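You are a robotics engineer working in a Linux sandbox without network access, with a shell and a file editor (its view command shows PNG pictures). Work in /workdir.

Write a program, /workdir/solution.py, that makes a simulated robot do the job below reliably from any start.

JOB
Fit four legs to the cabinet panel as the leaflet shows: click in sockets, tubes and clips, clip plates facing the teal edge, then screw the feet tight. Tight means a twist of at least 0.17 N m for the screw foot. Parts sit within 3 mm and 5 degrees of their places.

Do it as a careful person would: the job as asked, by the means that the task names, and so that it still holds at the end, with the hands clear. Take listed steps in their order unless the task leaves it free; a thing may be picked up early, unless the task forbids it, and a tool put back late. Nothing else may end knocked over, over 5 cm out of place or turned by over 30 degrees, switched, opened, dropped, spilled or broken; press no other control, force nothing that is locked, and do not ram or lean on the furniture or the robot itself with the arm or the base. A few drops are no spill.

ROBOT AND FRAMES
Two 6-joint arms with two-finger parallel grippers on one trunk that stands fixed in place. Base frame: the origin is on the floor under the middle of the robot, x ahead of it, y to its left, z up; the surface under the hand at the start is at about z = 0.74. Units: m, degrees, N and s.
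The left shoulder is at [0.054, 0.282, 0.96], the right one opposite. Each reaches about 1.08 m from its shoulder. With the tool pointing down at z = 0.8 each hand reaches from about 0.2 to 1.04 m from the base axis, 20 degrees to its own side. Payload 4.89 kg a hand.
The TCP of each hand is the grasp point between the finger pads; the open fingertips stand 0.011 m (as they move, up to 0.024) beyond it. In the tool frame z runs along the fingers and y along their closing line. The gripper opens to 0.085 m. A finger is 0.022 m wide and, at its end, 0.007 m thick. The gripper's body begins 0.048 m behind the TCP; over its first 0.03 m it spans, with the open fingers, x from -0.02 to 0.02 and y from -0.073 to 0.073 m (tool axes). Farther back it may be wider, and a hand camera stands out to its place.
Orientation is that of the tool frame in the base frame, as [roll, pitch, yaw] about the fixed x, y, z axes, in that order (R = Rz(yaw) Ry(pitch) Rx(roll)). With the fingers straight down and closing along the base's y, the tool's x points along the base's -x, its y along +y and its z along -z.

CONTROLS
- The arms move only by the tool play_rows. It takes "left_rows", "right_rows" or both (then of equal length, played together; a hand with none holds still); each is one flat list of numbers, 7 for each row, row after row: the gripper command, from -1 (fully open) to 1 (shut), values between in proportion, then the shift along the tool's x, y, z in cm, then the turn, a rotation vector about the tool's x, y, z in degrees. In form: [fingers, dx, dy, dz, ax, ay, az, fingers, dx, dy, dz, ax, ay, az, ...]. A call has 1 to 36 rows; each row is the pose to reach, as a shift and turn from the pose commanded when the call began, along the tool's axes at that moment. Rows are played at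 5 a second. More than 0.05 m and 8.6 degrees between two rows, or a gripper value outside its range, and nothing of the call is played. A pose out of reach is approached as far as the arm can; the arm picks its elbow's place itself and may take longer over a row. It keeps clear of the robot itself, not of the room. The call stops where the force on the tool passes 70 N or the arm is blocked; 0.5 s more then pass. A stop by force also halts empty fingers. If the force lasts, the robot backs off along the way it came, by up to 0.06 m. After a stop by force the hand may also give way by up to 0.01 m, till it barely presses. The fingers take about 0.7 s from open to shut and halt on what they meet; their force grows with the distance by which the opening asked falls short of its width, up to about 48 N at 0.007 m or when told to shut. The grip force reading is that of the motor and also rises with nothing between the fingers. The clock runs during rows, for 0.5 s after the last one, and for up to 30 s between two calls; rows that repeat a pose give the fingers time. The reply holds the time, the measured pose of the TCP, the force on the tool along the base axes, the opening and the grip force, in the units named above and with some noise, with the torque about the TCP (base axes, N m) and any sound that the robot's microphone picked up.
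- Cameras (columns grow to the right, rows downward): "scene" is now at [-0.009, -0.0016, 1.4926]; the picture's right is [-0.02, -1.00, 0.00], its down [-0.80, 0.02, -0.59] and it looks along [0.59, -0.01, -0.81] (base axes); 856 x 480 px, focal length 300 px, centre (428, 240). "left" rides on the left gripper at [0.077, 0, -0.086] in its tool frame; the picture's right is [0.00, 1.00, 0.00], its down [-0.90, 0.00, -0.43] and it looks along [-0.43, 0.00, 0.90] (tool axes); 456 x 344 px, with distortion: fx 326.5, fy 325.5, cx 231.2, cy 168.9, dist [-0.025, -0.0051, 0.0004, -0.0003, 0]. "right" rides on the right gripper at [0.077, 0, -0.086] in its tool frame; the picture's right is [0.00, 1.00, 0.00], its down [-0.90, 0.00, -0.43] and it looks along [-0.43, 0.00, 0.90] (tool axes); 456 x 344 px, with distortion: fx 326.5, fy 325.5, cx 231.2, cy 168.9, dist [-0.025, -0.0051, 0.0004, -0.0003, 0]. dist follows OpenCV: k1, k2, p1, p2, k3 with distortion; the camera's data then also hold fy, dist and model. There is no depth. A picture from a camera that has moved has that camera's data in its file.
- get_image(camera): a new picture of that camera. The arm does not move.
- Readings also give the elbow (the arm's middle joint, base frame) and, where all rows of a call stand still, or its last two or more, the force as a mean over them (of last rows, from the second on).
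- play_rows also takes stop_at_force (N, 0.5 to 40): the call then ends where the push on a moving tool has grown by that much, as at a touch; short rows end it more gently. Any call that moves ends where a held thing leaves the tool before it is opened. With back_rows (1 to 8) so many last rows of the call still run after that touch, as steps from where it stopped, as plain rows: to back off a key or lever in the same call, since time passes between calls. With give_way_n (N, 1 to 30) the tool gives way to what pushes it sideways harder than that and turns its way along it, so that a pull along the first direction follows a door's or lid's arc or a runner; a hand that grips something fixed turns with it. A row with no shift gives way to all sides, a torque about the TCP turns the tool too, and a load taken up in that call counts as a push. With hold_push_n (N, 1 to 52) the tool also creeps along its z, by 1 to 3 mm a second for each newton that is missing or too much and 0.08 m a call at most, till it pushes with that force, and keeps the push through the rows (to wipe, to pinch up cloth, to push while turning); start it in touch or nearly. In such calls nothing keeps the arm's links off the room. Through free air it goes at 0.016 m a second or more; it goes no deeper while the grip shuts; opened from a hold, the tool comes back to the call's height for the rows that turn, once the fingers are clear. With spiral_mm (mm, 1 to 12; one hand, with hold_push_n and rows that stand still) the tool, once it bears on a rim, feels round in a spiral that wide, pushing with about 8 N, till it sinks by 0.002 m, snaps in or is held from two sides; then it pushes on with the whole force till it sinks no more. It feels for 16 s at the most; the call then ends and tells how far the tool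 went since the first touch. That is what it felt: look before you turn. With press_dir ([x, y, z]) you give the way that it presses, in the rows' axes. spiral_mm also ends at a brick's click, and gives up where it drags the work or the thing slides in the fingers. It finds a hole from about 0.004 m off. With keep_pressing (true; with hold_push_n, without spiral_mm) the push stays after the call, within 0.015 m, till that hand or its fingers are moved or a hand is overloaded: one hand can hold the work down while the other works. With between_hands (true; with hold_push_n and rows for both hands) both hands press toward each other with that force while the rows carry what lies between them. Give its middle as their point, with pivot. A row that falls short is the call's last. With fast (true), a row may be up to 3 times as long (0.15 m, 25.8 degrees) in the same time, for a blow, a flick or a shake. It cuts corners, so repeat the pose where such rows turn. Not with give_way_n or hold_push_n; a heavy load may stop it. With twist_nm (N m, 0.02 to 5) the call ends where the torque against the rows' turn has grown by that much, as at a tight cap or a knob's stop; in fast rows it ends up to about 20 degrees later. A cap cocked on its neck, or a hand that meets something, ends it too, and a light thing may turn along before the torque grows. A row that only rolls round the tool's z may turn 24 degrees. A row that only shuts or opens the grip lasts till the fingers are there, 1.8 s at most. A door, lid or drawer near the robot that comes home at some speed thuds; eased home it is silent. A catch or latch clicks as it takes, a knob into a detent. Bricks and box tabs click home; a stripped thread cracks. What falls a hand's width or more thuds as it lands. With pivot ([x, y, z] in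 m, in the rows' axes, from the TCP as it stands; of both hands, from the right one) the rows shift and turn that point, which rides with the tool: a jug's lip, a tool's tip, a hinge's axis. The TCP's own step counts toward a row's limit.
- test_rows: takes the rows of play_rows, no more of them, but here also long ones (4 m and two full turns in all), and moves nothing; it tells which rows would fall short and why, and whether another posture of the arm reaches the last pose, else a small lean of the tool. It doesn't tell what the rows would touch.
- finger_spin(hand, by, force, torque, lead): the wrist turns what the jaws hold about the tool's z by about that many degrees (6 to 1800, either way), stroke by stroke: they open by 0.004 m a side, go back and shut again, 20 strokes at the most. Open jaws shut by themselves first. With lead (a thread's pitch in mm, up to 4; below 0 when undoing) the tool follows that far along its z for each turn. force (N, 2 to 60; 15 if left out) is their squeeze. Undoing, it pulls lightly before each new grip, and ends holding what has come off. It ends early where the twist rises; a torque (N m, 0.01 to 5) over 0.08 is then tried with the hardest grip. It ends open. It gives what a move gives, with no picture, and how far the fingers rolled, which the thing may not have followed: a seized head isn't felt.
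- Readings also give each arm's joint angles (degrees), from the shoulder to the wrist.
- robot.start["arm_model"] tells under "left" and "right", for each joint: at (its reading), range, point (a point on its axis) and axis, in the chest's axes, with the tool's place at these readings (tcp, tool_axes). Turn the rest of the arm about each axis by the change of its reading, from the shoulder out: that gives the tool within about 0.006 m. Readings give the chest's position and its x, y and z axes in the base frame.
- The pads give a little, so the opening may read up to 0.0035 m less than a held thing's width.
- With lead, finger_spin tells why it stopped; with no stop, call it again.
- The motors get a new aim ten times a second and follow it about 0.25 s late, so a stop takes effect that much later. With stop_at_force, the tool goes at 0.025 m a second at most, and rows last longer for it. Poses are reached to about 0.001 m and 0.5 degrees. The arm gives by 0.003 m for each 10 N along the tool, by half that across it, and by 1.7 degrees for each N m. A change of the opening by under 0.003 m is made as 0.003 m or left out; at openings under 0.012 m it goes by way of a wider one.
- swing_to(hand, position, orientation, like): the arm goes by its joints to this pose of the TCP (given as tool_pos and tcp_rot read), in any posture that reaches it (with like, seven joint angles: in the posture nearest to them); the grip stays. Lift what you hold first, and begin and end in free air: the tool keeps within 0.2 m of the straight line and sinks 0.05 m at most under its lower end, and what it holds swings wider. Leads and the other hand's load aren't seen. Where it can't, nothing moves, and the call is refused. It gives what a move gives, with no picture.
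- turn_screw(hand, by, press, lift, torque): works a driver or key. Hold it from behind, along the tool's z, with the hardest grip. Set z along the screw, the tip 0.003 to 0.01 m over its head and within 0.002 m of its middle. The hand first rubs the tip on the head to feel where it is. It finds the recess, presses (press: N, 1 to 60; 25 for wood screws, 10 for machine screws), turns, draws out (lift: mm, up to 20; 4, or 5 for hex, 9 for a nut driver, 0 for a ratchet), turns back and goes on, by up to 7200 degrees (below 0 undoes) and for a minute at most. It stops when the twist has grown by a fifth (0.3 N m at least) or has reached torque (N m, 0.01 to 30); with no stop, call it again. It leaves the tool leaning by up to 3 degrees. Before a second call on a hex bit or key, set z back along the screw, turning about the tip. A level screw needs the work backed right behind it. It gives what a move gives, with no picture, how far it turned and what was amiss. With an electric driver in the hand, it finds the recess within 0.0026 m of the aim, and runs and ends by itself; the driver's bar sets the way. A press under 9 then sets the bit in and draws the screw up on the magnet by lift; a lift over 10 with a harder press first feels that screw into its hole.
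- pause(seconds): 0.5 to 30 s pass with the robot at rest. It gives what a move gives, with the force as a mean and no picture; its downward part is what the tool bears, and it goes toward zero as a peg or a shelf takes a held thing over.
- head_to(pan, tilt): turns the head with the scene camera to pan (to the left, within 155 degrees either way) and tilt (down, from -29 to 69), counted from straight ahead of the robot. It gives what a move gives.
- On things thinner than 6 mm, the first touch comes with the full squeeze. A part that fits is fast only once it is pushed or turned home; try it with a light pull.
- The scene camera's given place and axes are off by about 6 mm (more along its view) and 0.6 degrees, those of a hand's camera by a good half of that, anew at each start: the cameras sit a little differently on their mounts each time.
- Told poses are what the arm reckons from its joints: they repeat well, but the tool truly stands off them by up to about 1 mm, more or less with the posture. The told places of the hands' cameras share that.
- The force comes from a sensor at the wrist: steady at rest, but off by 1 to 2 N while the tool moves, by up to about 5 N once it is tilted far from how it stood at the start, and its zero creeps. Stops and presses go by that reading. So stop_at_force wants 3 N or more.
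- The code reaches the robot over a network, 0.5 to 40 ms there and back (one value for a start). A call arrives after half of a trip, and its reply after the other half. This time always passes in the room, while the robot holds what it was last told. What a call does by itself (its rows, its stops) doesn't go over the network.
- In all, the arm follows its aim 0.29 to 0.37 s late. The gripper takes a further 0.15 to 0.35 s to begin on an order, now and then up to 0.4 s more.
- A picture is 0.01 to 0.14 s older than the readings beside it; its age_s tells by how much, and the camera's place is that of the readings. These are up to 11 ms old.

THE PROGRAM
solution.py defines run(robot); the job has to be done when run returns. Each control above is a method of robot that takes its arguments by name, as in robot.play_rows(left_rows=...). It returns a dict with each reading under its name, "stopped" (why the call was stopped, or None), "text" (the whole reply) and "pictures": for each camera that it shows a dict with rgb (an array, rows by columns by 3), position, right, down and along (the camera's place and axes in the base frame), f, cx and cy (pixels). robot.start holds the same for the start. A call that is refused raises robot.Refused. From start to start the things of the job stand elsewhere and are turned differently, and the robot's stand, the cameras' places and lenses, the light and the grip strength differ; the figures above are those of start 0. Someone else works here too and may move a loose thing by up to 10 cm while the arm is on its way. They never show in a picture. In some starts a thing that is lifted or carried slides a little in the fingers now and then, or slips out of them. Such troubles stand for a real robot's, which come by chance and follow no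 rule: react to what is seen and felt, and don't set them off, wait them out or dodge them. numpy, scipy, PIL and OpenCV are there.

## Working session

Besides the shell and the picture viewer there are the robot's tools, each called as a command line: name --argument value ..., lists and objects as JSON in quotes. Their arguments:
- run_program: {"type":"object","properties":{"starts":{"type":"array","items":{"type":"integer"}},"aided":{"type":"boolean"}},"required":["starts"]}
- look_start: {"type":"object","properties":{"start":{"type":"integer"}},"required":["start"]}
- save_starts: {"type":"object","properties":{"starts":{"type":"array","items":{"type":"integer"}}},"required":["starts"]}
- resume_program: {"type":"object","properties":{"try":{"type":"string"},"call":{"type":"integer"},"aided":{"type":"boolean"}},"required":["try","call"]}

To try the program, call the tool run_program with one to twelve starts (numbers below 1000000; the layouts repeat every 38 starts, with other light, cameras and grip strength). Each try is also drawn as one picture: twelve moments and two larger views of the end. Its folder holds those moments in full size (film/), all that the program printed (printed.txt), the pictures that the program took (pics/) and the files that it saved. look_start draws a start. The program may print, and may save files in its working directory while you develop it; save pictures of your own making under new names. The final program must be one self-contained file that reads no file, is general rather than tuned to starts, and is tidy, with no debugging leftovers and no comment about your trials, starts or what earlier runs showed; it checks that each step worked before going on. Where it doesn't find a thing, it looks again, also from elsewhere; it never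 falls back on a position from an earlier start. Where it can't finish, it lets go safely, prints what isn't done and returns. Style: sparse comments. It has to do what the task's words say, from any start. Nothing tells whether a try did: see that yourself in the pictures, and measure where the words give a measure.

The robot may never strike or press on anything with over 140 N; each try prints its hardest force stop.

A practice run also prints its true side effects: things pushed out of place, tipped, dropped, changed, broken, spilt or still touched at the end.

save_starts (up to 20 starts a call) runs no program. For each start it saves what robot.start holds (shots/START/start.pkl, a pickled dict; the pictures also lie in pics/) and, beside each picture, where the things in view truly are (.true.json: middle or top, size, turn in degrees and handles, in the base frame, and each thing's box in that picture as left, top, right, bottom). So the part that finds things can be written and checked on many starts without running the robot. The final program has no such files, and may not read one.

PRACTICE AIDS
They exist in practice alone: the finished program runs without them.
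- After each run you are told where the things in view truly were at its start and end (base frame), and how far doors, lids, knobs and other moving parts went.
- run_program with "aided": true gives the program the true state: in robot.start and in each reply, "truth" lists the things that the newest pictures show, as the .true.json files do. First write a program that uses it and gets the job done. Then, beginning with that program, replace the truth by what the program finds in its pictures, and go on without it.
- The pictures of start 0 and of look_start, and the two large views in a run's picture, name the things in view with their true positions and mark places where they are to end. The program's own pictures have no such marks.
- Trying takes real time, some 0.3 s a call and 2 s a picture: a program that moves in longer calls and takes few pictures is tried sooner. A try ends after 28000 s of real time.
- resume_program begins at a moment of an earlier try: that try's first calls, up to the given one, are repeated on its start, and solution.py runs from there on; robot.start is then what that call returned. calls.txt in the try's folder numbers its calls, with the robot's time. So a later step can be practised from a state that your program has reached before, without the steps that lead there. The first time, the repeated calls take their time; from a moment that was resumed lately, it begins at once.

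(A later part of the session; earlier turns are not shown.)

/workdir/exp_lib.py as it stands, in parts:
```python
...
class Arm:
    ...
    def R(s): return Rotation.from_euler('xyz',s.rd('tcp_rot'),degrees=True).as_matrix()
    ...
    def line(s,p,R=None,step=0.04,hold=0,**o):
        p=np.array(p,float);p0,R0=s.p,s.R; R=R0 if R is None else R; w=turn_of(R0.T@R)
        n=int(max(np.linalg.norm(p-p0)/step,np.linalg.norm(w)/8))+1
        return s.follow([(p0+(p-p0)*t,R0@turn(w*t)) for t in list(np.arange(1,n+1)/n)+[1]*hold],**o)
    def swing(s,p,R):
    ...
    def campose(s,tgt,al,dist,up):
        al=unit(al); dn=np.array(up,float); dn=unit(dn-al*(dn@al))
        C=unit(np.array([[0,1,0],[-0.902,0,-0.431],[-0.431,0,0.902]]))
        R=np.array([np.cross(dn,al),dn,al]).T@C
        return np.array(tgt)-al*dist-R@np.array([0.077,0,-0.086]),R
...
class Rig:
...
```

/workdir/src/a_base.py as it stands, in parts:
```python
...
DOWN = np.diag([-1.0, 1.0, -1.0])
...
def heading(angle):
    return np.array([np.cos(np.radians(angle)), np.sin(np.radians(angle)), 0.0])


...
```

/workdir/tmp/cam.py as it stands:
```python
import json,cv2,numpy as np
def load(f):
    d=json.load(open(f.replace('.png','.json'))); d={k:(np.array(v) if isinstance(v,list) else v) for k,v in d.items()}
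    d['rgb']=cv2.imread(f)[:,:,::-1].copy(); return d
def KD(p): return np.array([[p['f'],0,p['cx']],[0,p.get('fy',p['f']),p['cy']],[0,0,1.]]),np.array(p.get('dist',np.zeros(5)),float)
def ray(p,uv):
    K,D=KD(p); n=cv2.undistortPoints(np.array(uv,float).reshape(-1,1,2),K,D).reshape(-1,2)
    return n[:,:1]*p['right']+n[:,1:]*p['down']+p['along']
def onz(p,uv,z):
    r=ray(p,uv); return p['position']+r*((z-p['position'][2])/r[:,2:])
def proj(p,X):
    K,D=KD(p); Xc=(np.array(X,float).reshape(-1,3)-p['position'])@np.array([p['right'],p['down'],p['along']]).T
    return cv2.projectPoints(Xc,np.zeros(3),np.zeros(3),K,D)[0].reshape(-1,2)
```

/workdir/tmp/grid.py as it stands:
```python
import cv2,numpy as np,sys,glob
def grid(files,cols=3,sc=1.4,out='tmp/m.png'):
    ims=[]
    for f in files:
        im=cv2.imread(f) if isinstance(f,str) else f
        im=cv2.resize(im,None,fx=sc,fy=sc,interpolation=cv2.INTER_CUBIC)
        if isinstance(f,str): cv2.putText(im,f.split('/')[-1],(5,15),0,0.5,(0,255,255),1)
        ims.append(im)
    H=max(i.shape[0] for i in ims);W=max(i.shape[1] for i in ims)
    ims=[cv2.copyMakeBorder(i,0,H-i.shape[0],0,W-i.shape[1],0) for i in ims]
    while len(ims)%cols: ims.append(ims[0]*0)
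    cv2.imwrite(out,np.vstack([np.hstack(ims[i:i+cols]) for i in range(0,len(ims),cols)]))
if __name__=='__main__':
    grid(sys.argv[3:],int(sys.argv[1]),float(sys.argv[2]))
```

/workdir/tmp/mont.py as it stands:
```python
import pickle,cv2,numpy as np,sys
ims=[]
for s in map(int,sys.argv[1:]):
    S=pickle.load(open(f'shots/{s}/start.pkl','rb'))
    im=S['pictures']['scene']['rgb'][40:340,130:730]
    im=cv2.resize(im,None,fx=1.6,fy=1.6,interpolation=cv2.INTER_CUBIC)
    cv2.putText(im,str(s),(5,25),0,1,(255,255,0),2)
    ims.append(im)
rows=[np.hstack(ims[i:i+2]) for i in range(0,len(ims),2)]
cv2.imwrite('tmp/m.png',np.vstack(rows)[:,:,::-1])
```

View /workdir/tmp/m.png

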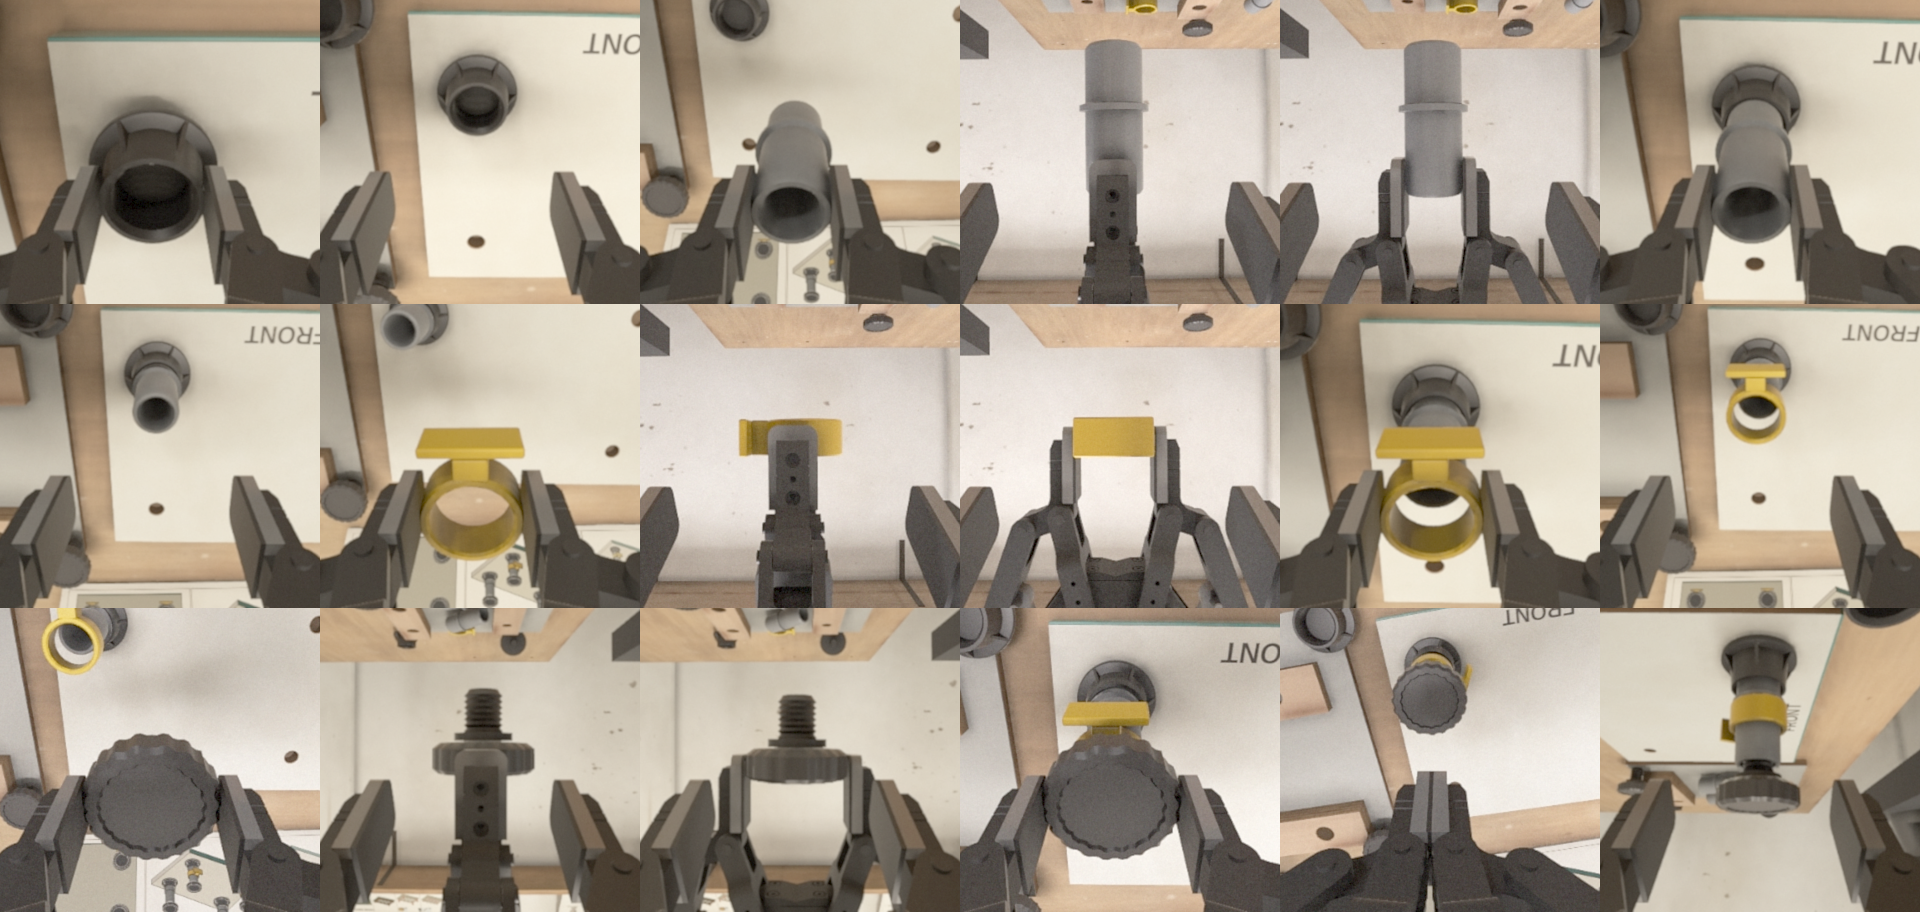

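```bash
cd /workdir; cat > tmp/ortho.py <<'E'
import sys; sys.path.insert(0,'tmp')
from cam import *
from grid import grid
def ortho(f,c,u,v,W=36,H=44,k=8):
    p=load(f); a,b=np.meshgrid(np.arange(-W*k,W*k)/k,np.arange(-H*k,H*k)/k)
    X=np.array(c)+(a[...,None]*np.array(u)+b[...,None]*np.array(v))/1000
    uv=proj(p,X.reshape(-1,3)).reshape(*a.shape,2).astype('f4')
    im=cv2.remap(p['rgb'],uv[...,0],uv[...,1],cv2.INTER_CUBIC)[:,:,::-1]
    im=(255*(im/255.)**0.5).astype('uint8').copy()
    for t in range(-40,41,10):
        cv2.line(im,((t+W)*k,0),((t+W)*k,2*H*k),(255,0,0),1); cv2.line(im,(0,(t+H)*k),(2*W*k,(t+H)*k),(255,0,0),1)
    return im
if __name__=='__main__':
  grid([ortho('runs/008_start0/pics/012_right.png',[0.45,0,0.97],[1,0,0],[0,0,-1]),
  ortho('runs/009_start6/pics/027_left.png',[0.45,0,0.957],[1,0,0],[0,0,-1]),
  ortho('runs/009_start6/pics/080_right.png',[0.448,0,0.97],[1,0,0],[0,0,-1])],3,1.0)
E
python3 tmp/ortho.py
```

```text
(no output)
```

View /workdir/tmp/m.png

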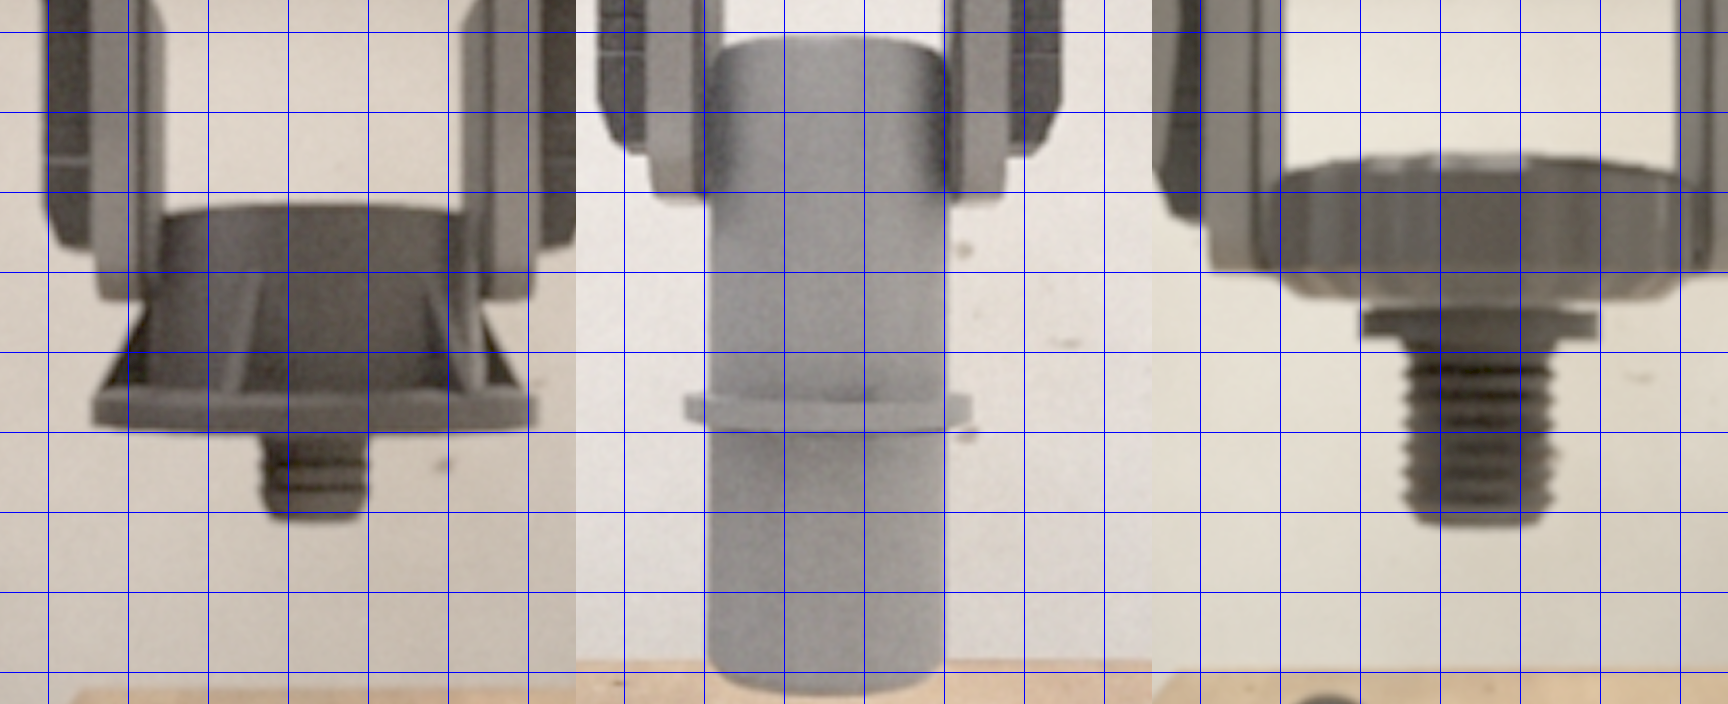

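```bash
cd /workdir; python3 - <<'E'
import json,glob,pickle
import numpy as np
for s in range(38):
  A={}
  for c in ('scene','left','right'):
    for t in json.load(open(f'shots/{s}/pics/000_{c}.true.json'))['things']:
        if t['name'] in ('leaflet','parts board','cabinet bottom panel'): A[(t['name'][:3],tuple(t['centre'][:2]))]=t['yaw']
  S=pickle.load(open(f'shots/{s}/start.pkl','rb'))
  if s%2==0: print(s,' '.join(f'{k[0]}{k[1]}{v:.0f}' for k,v in sorted(A.items())),S['left_tool_pos'],S['right_tool_pos'],S['pictures']['scene']['f'],S['pictures']['left']['f'])
Z=[];F=[]
for s in range(38):
  S=pickle.load(open(f'shots/{s}/start.pkl','rb')); Z+=[S['left_tool_pos'],np.array(S['right_tool_pos'])*[1,-1,1]]; F.append(S['pictures']['left']['f'])
print(np.min(Z,0),np.max(Z,0),min(F),max(F))
E
sed -i 's/fx=1.6,fy=1.6/fx=.8,fy=.8/; s/\[40:340,130:730\]/[10:340,100:760]/; s/ims\[i:i+2\]) for i in range(0,len(ims),2)/ims[i:i+4]) for i in range(0,len(ims),4)/' tmp/mont.py; python3 tmp/mont.py 9 10 11 13 14 18 19 20 22 23 25 26 28 31 32 37
```

```text
0 cab(0.549, -0.005)-89 par(0.518, 0.321)-81 [0.6101, 0.2615, 1.0686] [0.6083, -0.2293, 1.0872] 299.5 326.5
2 cab(0.466, 0.028)7 par(0.472, -0.328)-87 [0.6588, 0.2319, 1.0479] [0.5806, -0.2262, 1.0332] 298.8 326.5
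4 cab(0.497, 0.031)168 par(0.525, 0.37)-90 [0.5646, 0.2553, 1.0392] [0.5779, -0.2157, 1.0661] 380.0 326.5
6 cab(0.475, 0.05)-90 par(0.475, 0.37)-90 [0.5504, 0.347, 0.9976] [0.6591, -0.2118, 1.0155] 302.4 326.5
8 cab(0.525, -0.05)-90 par(0.526, 0.28)-88 [0.6865, 0.2805, 1.0454] [0.6344, -0.3908, 1.0898] 352.9 326.5
10 cab(0.431, 0.113)-93 par(0.475, 0.42)-90 [0.6109, 0.5161, 0.9973] [0.5541, -0.0843, 1.0566] 384.6 326.5
12 cab(0.446, 0.038)-169 lea(0.777, 0.145)-102 [0.7132, 0.3598, 1.0188] [0.5276, -0.1882, 1.0833] 383.1 326.5
14 cab(0.418, 0.057)-86 par(0.425, 0.37)-90 [0.5224, 0.2903, 1.0429] [0.5448, -0.1318, 1.0309] 292.3 326.5
16 cab(0.475, 0.0)-90 lea(0.752, -0.052)-92 [0.5616, 0.2617, 1.0819] [0.5338, -0.1706, 1.054] 318.8 326.5
18 cab(0.541, -0.119)-88 par(0.52, 0.242)-90 [0.6318, 0.1553, 1.0179] [0.6772, -0.3459, 1.0732] 316.8 326.5
20 cab(0.463, 0.099)-77 par(0.475, -0.22)-90 [0.553, 0.4574, 1.0828] [0.5469, -0.1224, 1.0542] 335.4 326.5
22 cab(0.438, -0.047)-93 par(0.41, -0.367)-91 [0.6203, 0.1807, 1.0009] [0.5384, -0.2822, 1.0278] 308.1 326.5
24 cab(0.475, 0.05)-90 par(0.473, 0.382)-94 [0.5168, 0.2921, 1.0827] [0.5816, -0.1381, 1.0574] 373.1 326.5
26 cab(0.481, -0.103)-9 par(0.525, 0.22)-90 [0.5551, 0.0777, 1.0448] [0.5612, -0.3424, 1.0872] 335.1 326.5
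28 cab(0.471, -0.113)-88 lea(0.771, -0.065)-85 [0.6275, 0.0666, 1.0062] [0.52, -0.4472, 1.0441] 358.5 326.5
30 cab(0.444, 0.013)-92 par(0.475, 0.32)-90 [0.5769, 0.2202, 1.0044] [0.5243, -0.1975, 1.0589] 374.8 326.5
32 cab(0.443, -0.016)-170 lea(0.782, 0.065)-94 [0.6348, 0.2458, 1.0101] [0.659, -0.2268, 1.0062] 388.7 326.5
34 cab(0.487, -0.007)-2 par(0.533, 0.344)-91 [0.6071, 0.2842, 1.002] [0.5174, -0.2146, 1.0828] 362.2 326.5
36 cab(0.465, 0.047)-89 par(0.53, -0.268)-90 [0.5259, 0.1944, 1.0101] [0.5793, -0.2902, 1.0501] 314.3 326.5
[0.4938 0.0666 0.9827] [0.7136 0.5161 1.0898] 326.5 326.5
```

View /workdir/tmp/m.png

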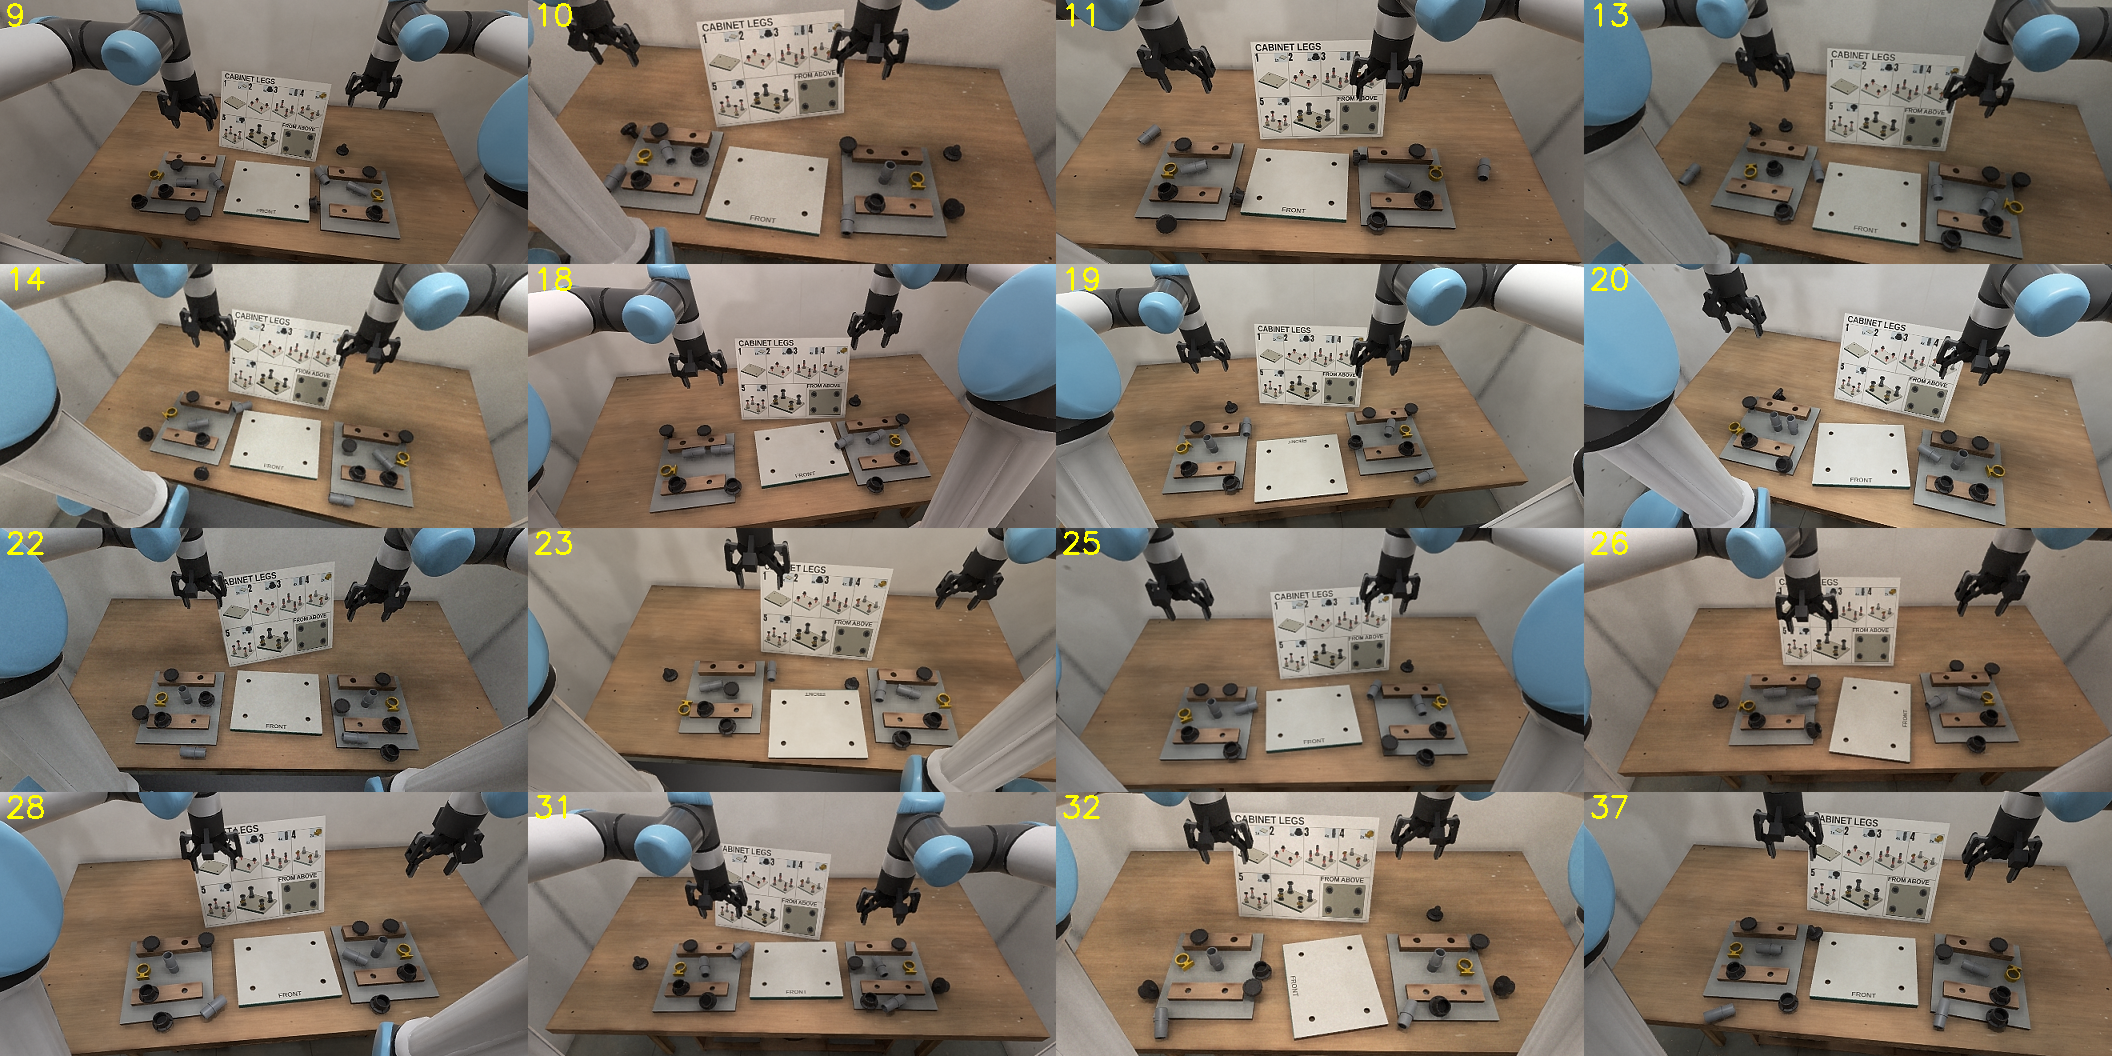

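```bash
cd /workdir; mkdir -p data; python3 - <<'E'
import json,numpy as np
D=[]
for s in range(38):
  T=json.load(open(f'shots/{s}/pics/000_scene.true.json'))['things']
  b=[t for t in T if t['name']=='parts board']
  if not b: continue
  b=np.array(b[0]['centre']); sg=np.sign(b[1])
  for t in T:
    if t['name'][:3] in ('leg','scr','pli') and np.sign(t['centre'][1])==sg: D.append((np.array(t['centre'])-b)[:2]*[1,sg])
D=np.array(D); print(np.percentile(D,[0,2,50,98,100],axis=0).round(3))
E
cat > solution.py <<'E'
import sys,os
sys.path.insert(0,'/workdir')
from exp_lib import *
def run(robot):
    t0=time.time()
    g=Rig(robot); L,R=g.L,g.R
    T=robot.start['truth']; out=[('start',robot.start)]
    P=np.array([t for t in T if t['name'][:3]=='cab'][0]['centre'])
    c=np.array([t['centre'] for t in T if t['name'][:3]=='pli'])
    def snap(A,tag,cam,tgt,yaw=0):
        cam=np.array(cam);tgt=np.array(tgt)
        A.swing(*A.campose(tgt,tgt-cam,np.linalg.norm(tgt-cam),heading(yaw)))
        A.line(A.p)
        r=robot.get_image(camera=A.name); out.append((tag,A.name,r,g.state))
    L.swing([0.42,0.55,1.1],DOWN); R.swing([0.42,-0.55,1.1],DOWN)
    out.append(('scene','scene',robot.get_image(camera='scene'),g.state))
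    for A,sg in ((L,1),(R,-1)):
        B=np.array([c[:,0].mean()-0.02,c[:,1].mean()+sg*0.32,0.76]); C=np.array([P[0],P[1],0.758])
        for off,yaw in (((-0.10,0,0.27),0),((0,0.10,0.27),-75),((0,-0.10,0.27),75),((0.06,0,0.33),0)):
            snap(A,'calib',C+off,C+0.02*heading(yaw),yaw)
        for cam,tgt in (((0.05,-0.15),(0.04,-0.07)),((0.17,0),(0.13,0)),((0.05,0.17),(0.04,0.09)),((-0.17,0),(-0.03,0))):
            snap(A,'survey',B+[cam[0],cam[1]*sg,0.37],B+[tgt[0],tgt[1]*sg,0])
        A.swing([0.42,0.55*sg,1.1],DOWN)
    pickle.dump(out,open('survey.pkl','wb'))
    print(time.time()-t0)
E
```

```text
[[-0.213 -0.191]
 [-0.169 -0.153]
 [ 0.011  0.043]
 [ 0.175  0.203]
 [ 0.244  0.257]]
```

run_program --starts '[0,1,2,5,7,11]' --aided true

```text
start 0: the program ran to its end; ended at 68 s after 53 calls; force stops 0; side effects: none; picture: runs/010_start0/film.png
truly, at the start (base frame, m): cabinet bottom panel middle [0.549, -0.005, 0.749], turned -89.0 degrees; leg socket middle [0.391, 0.206, 0.771], turned -111.0 degrees; leg tube middle [0.58, 0.2, 0.77], turned 38.0 degrees; screw foot middle [0.625, 0.287, 0.775], turned -81.0 degrees; plinth clip middle [0.512, 0.399, 0.761], turned 99.0 degrees; leg socket middle [0.36, -0.361, 0.759], turned -160.0 degrees; leg tube middle [0.493, -0.235, 0.77], turned 38.0 degrees; screw foot middle [0.538, -0.46, 0.758], turned 93.0 degrees; plinth clip middle [0.53, -0.357, 0.761], turned 54.0 degrees; leg socket middle [0.441, 0.359, 0.773], turned -81.0 degrees; leg tube middle [0.513, 0.323, 0.77], turned 92.0 degrees; screw foot middle [0.609, 0.386, 0.775], turned -81.0 degrees; leg socket middle [0.446, -0.36, 0.773], turned -88.0 degrees; leg tube middle [0.528, -0.292, 0.79], turned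 -88.0 degrees; screw foot middle [0.739, -0.36, 0.761], turned 10.0 degrees; parts board middle [0.518, 0.321, 0.758], turned -81.0 degrees
truly, at the end (base frame, m): cabinet bottom panel middle [0.549, -0.005, 0.749], turned -89.0 degrees; leg socket middle [0.391, 0.206, 0.771], turned -111.0 degrees; leg tube middle [0.58, 0.2, 0.77], turned 38.0 degrees; screw foot middle [0.625, 0.287, 0.775], turned -81.0 degrees; plinth clip middle [0.512, 0.399, 0.761], turned 99.0 degrees; leg socket middle [0.36, -0.361, 0.759], turned -160.0 degrees; leg tube middle [0.493, -0.235, 0.77], turned 38.0 degrees; screw foot middle [0.538, -0.46, 0.758], turned 93.0 degrees; plinth clip middle [0.53, -0.357, 0.761], turned 54.0 degrees; leg socket middle [0.441, 0.359, 0.773], turned -81.0 degrees; leg tube middle [0.513, 0.323, 0.77], turned 92.0 degrees; screw foot middle [0.609, 0.386, 0.775], turned -81.0 degrees; leg socket middle [0.446, -0.36, 0.773], turned -88.0 degrees; leg tube middle [0.528, -0.292, 0.79], turned -88.0 degrees; screw foot middle [0.739, -0.36, 0.761], turned 10.0 degrees; parts board middle [0.518, 0.321, 0.758], turned -81.0 degrees
42.87393665313721

start 1: the program ran to its end; ended at 66 s after 53 calls; force stops 0; side effects: none; picture: runs/010_start1/film.png
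truly, at the start (base frame, m): cabinet bottom panel middle [0.475, -0.05, 0.749], turned -90.0 degrees; leg socket middle [0.331, 0.191, 0.771], turned -27.0 degrees; leg tube middle [0.562, 0.139, 0.77], turned 142.0 degrees; screw foot middle [0.692, 0.201, 0.761], turned 127.0 degrees; plinth clip middle [0.471, 0.324, 0.761], turned -68.0 degrees; leg socket middle [0.41, -0.507, 0.759], turned 124.0 degrees; leg tube middle [0.456, -0.577, 0.758], turned 48.0 degrees; screw foot middle [0.485, -0.25, 0.773], turned 162.0 degrees; plinth clip middle [0.489, -0.445, 0.761], turned -90.0 degrees; leg socket middle [0.38, 0.43, 0.766], turned -70.0 degrees; leg tube middle [0.49, 0.255, 0.79], turned -90.0 degrees; screw foot middle [0.575, 0.32, 0.775], turned -90.0 degrees; leg socket middle [0.405, -0.42, 0.773], turned -90.0 degrees; leg tube middle [0.461, -0.354, 0.77], turned -10.0 degrees; screw foot middle [0.606, -0.488, 0.773], turned -155.0 degrees; parts board middle [0.475, -0.37, 0.758], turned -90.0 degrees
truly, at the end (base frame, m): cabinet bottom panel middle [0.475, -0.05, 0.749], turned -90.0 degrees; leg socket middle [0.331, 0.191, 0.771], turned -27.0 degrees; leg tube middle [0.562, 0.139, 0.77], turned 142.0 degrees; screw foot middle [0.692, 0.201, 0.761], turned 127.0 degrees; plinth clip middle [0.471, 0.324, 0.761], turned -68.0 degrees; leg socket middle [0.41, -0.507, 0.759], turned 124.0 degrees; leg tube middle [0.456, -0.577, 0.758], turned 48.0 degrees; screw foot middle [0.485, -0.25, 0.773], turned 162.0 degrees; plinth clip middle [0.489, -0.445, 0.761], turned -90.0 degrees; leg socket middle [0.38, 0.43, 0.766], turned -70.0 degrees; leg tube middle [0.49, 0.255, 0.79], turned -90.0 degrees; screw foot middle [0.575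, 0.32, 0.775], turned -90.0 degrees; leg socket middle [0.405, -0.42, 0.773], turned -90.0 degrees; leg tube middle [0.461, -0.354, 0.77], turned -10.0 degrees; screw foot middle [0.606, -0.488, 0.773], turned -155.0 degrees; parts board middle [0.475, -0.37, 0.758], turned -90.0 degrees
38.990273237228394

start 2: the program ran to its end; ended at 68 s after 53 calls; force stops 0; side effects: none; picture: runs/010_start2/film.png
truly, at the start (base frame, m): cabinet bottom panel middle [0.466, 0.028, 0.749], turned 7.0 degrees; leg socket middle [0.339, 0.243, 0.771], turned 25.0 degrees; leg tube middle [0.612, 0.448, 0.769], turned 18.0 degrees; screw foot middle [0.499, 0.251, 0.773], turned -122.0 degrees; plinth clip middle [0.493, 0.439, 0.761], turned 81.0 degrees; leg socket middle [0.403, -0.175, 0.766], turned -156.0 degrees; leg tube middle [0.294, -0.346, 0.758], turned -161.0 degrees; screw foot middle [0.61, -0.259, 0.773], turned 156.0 degrees; plinth clip middle [0.51, -0.434, 0.761], turned -178.0 degrees; leg socket middle [0.405, 0.37, 0.773], turned -90.0 degrees; leg tube middle [0.5, 0.362, 0.77], turned -107.0 degrees; screw foot middle [0.575, 0.37, 0.775], turned -90.0 degrees; leg socket middle [0.405, -0.382, 0.773], turned -87.0 degrees; leg tube middle [0.487, -0.313, 0.79], turned -87.0 degrees; screw foot middle [0.576, -0.528, 0.761], turned -83.0 degrees; parts board middle [0.472, -0.328, 0.758], turned -87.0 degrees
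truly, at the end (base frame, m): cabinet bottom panel middle [0.466, 0.028, 0.749], turned 7.0 degrees; leg socket middle [0.339, 0.243, 0.771], turned 25.0 degrees; leg tube middle [0.612, 0.448, 0.769], turned 18.0 degrees; screw foot middle [0.499, 0.251, 0.773], turned -122.0 degrees; plinth clip middle [0.493, 0.439, 0.761], turned 81.0 degrees; leg socket middle [0.403, -0.175, 0.766], turned -156.0 degrees; leg tube middle [0.294, -0.346, 0.758], turned -161.0 degrees; screw foot middle [0.61, -0.259, 0.773], turned 156.0 degrees; plinth clip middle [0.51, -0.434, 0.761], turned -178.0 degrees; leg socket middle [0.405, 0.37, 0.773], turned -90.0 degrees; leg tube middle [0.5, 0.362, 0.77], turned -107.0 degrees; screw foot middle [0.575, 0.37, 0.775], turned -90.0 degrees; leg socket middle [0.405, -0.382, 0.773], turned -87.0 degrees; leg tube middle [0.487, -0.313, 0.79], turned -87.0 degrees; screw foot middle [0.576, -0.528, 0.761], turned -83.0 degrees; parts board middle [0.472, -0.328, 0.758], turned -87.0 degrees
39.61277627944946

start 5: the program ran to its end; ended at 66 s after 53 calls; force stops 0; side effects: none; picture: runs/010_start5/film.png
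truly, at the start (base frame, m): cabinet bottom panel middle [0.496, 0.094, 0.749], turned 14.0 degrees; leg socket middle [0.357, 0.507, 0.759], turned -3.0 degrees; leg tube middle [0.624, 0.537, 0.77], turned -171.0 degrees; screw foot middle [0.665, 0.363, 0.773], turned 54.0 degrees; plinth clip middle [0.544, 0.514, 0.761], turned 44.0 degrees; leg socket middle [0.396, -0.174, 0.771], turned 92.0 degrees; leg tube middle [0.634, -0.421, 0.759], turned 71.0 degrees; screw foot middle [0.579, -0.368, 0.757], turned 84.0 degrees; plinth clip middle [0.541, -0.291, 0.761], turned -87.0 degrees; leg socket middle [0.459, 0.476, 0.773], turned -93.0 degrees; leg tube middle [0.544, 0.422, 0.77], turned 104.0 degrees; screw foot middle [0.628, 0.466, 0.775], turned -93.0 degrees; leg socket middle [0.429, -0.39, 0.766], turned 90.0 degrees; leg tube middle [0.514, -0.188, 0.77], turned 67.0 degrees; screw foot middle [0.742, -0.24, 0.761], turned -143.0 degrees; parts board middle [0.523, -0.217, 0.758], turned -87.0 degrees
truly, at the end (base frame, m): cabinet bottom panel middle [0.496, 0.094, 0.749], turned 14.0 degrees; leg socket middle [0.357, 0.507, 0.759], turned -3.0 degrees; leg tube middle [0.624, 0.537, 0.77], turned -171.0 degrees; screw foot middle [0.665, 0.363, 0.773], turned 54.0 degrees; plinth clip middle [0.544, 0.514, 0.761], turned 44.0 degrees; leg socket middle [0.396, -0.174, 0.771], turned 92.0 degrees; leg tube middle [0.634, -0.421, 0.759], turned 71.0 degrees; screw foot middle [0.579, -0.368, 0.757], turned 84.0 degrees; plinth clip middle [0.541, -0.291, 0.761], turned -87.0 degrees; leg socket middle [0.459, 0.476, 0.773], turned -93.0 degrees; leg tube middle [0.544, 0.422, 0.77], turned 104.0 degrees; screw foot middle [0.628,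 0.466, 0.775], turned -93.0 degrees; leg socket middle [0.429, -0.39, 0.766], turned 90.0 degrees; leg tube middle [0.514, -0.188, 0.77], turned 67.0 degrees; screw foot middle [0.742, -0.24, 0.761], turned -143.0 degrees; parts board middle [0.526, 0.422, 0.758], turned -93.0 degrees
40.817259550094604

start 7: the program ran to its end; ended at 65 s after 53 calls; force stops 0; side effects: none; picture: runs/010_start7/film.png
truly, at the start (base frame, m): cabinet bottom panel middle [0.423, -0.049, 0.749], turned 1.0 degrees; leg socket middle [0.357, 0.274, 0.771], turned 20.0 degrees; leg tube middle [0.399, 0.095, 0.757], turned -103.0 degrees; screw foot middle [0.584, 0.421, 0.757], turned -150.0 degrees; plinth clip middle [0.504, 0.357, 0.761], turned 2.0 degrees; leg socket middle [0.318, -0.369, 0.759], turned -7.0 degrees; leg tube middle [0.339, -0.275, 0.77], turned -174.0 degrees; screw foot middle [0.565, -0.227, 0.761], turned 67.0 degrees; plinth clip middle [0.516, -0.453, 0.761], turned 0.0 degrees; leg socket middle [0.387, 0.435, 0.766], turned -160.0 degrees; leg tube middle [0.487, 0.256, 0.79], turned -93.0 degrees; screw foot middle [0.576, 0.316, 0.775], turned -93.0 degrees; leg socket middle [0.422, -0.529, 0.766], turned -26.0 degrees; leg tube middle [0.501, -0.349, 0.77], turned 31.0 degrees; screw foot middle [0.575, -0.42, 0.775], turned -90.0 degrees; parts board middle [0.473, 0.272, 0.758], turned -93.0 degrees
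truly, at the end (base frame, m): cabinet bottom panel middle [0.423, -0.049, 0.749], turned 1.0 degrees; leg socket middle [0.357, 0.274, 0.771], turned 20.0 degrees; leg tube middle [0.399, 0.095, 0.757], turned -103.0 degrees; screw foot middle [0.584, 0.421, 0.757], turned -150.0 degrees; plinth clip middle [0.504, 0.357, 0.761], turned 2.0 degrees; leg socket middle [0.318, -0.369, 0.759], turned -7.0 degrees; leg tube middle [0.339, -0.275, 0.77], turned -174.0 degrees; screw foot middle [0.565, -0.227, 0.761], turned 67.0 degrees; plinth clip middle [0.516, -0.453, 0.761], turned 0.0 degrees; leg socket middle [0.387, 0.435, 0.766], turned -160.0 degrees; leg tube middle [0.487, 0.256, 0.79], turned -93.0 degrees; screw foot middle [0.576, 0.316, 0.775], turned -93.0 degrees; leg socket middle [0.422, -0.529, 0.766], turned -26.0 degrees; leg tube middle [0.501, -0.349, 0.77], turned 31.0 degrees; screw foot middle [0.575, -0.42, 0.775], turned -90.0 degrees; parts board middle [0.475, -0.37, 0.758], turned -90.0 degrees
40.30596590042114

start 11: the program ran to its end; ended at 67 s after 53 calls; force stops 0; side effects: none; picture: runs/010_start11/film.png
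truly, at the start (base frame, m): cabinet bottom panel middle [0.516, 0.095, 0.749], turned -93.0 degrees; leg socket middle [0.451, 0.269, 0.766], turned -170.0 degrees; leg tube middle [0.692, 0.62, 0.759], turned -121.0 degrees; screw foot middle [0.362, 0.451, 0.757], turned -68.0 degrees; plinth clip middle [0.539, 0.495, 0.761], turned -90.0 degrees; leg socket middle [0.383, -0.132, 0.771], turned 175.0 degrees; leg tube middle [0.583, -0.477, 0.758], turned -110.0 degrees; screw foot middle [0.61, -0.094, 0.767], turned 1.0 degrees; plinth clip middle [0.559, -0.323, 0.761], turned 83.0 degrees; leg socket middle [0.455, 0.47, 0.773], turned -90.0 degrees; leg tube middle [0.549, 0.419, 0.77], turned -159.0 degrees; screw foot middle [0.625, 0.47, 0.775], turned -90.0 degrees; leg socket middle [0.455, -0.27, 0.773], turned -90.0 degrees; leg tube middle [0.527, -0.203, 0.77], turned -34.0 degrees; screw foot middle [0.625, -0.27, 0.775], turned -90.0 degrees; parts board middle [0.525, -0.22, 0.758], turned -90.0 degrees
truly, at the end (base frame, m): cabinet bottom panel middle [0.516, 0.095, 0.749], turned -93.0 degrees; leg socket middle [0.451, 0.269, 0.766], turned -170.0 degrees; leg tube middle [0.692, 0.62, 0.759], turned -121.0 degrees; screw foot middle [0.362, 0.451, 0.757], turned -68.0 degrees; plinth clip middle [0.539, 0.495, 0.761], turned -90.0 degrees; leg socket middle [0.383, -0.132, 0.771], turned 175.0 degrees; leg tube middle [0.583, -0.477, 0.758], turned -110.0 degrees; screw foot middle [0.61, -0.094, 0.767], turned 1.0 degrees; plinth clip middle [0.559, -0.323, 0.761], turned 83.0 degrees; leg socket middle [0.455, 0.47, 0.773], turned -90.0 degrees; leg tube middle [0.549, 0.419, 0.77], turned -159.0 degrees; screw foot middle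 [0.625, 0.47, 0.775], turned -90.0 degrees; leg socket middle [0.455, -0.27, 0.773], turned -90.0 degrees; leg tube middle [0.527, -0.203, 0.77], turned -34.0 degrees; screw foot middle [0.625, -0.27, 0.775], turned -90.0 degrees; parts board middle [0.525, 0.42, 0.758], turned -90.0 degrees
41.78606414794922
```

```bash
cd /workdir; ls runs
```

```text
002_start1
004_start0
005_start0
006_start0
007_start0
008_start0
009_start6
010_start0
010_start1
010_start11
010_start2
010_start5
010_start7
```

```bash
cd /workdir; for d in runs/010_*; do cp $d/survey.pkl data/survey_${d##*start}.pkl; done; python3 - <<'E'
import sys,pickle; sys.path.insert(0,'tmp')
from grid import grid
ims=[]
for s in (2,11):
    D=pickle.load(open(f'data/survey_{s}.pkl','rb'))
    ims+=[d[2]['pictures'][d[1]]['rgb'][:,:,::-1] for d in D[1:] if d[0]=='survey']
grid(ims,4,1.05)
E
```

```text
(no output)
```

View /workdir/tmp/m.png

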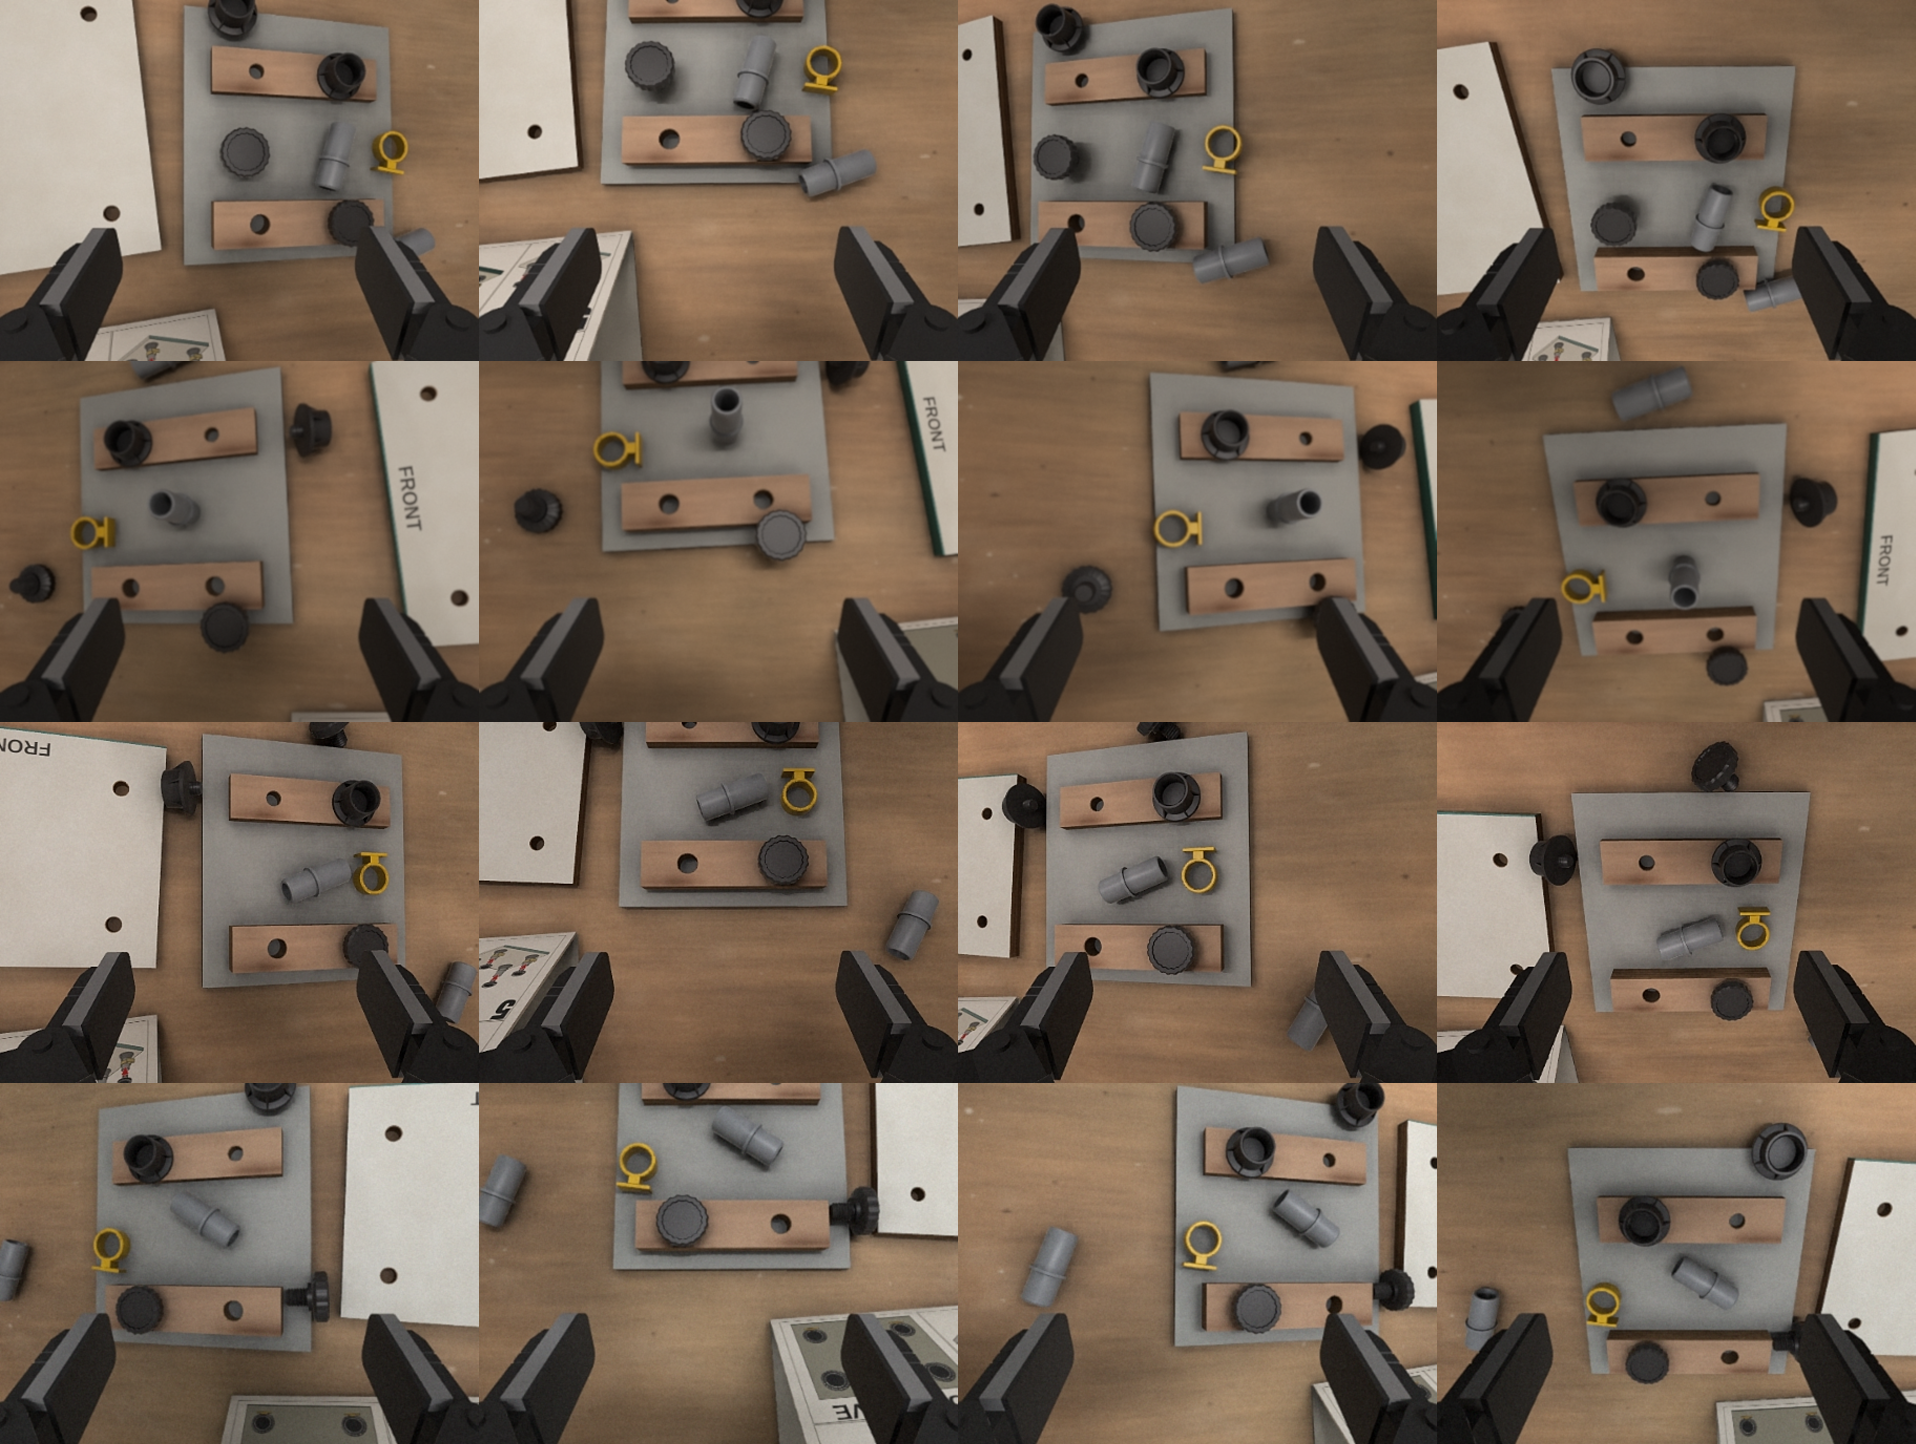

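```bash
cd /workdir; python3 - <<'E'
import sys,pickle,cv2,numpy as np; sys.path.insert(0,'tmp')
from grid import grid
ims=[]
for s,k in ((0,2),(1,6),(5,2),(7,6),(11,0),(2,6)):
    D=pickle.load(open(f'data/survey_{s}.pkl','rb'))
    im=[d[2]['pictures'][d[1]]['rgb'] for d in D[1:] if d[0]=='survey'][k]
    f=np.log(cv2.GaussianBlur(im.astype('f4'),(0,0),1.0)+4)
    b=f[...,2]-(f[...,0]+f[...,1])/2
    g=f[...,1]-(f[...,0]+f[...,2])/2
    ims+=[im[:,:,::-1],cv2.applyColorMap(np.clip((b+0.3)/0.45*255,0,255).astype('uint8'),cv2.COLORMAP_TURBO)]
grid(ims,4,1.05)
E
```

```text
(no output)
```

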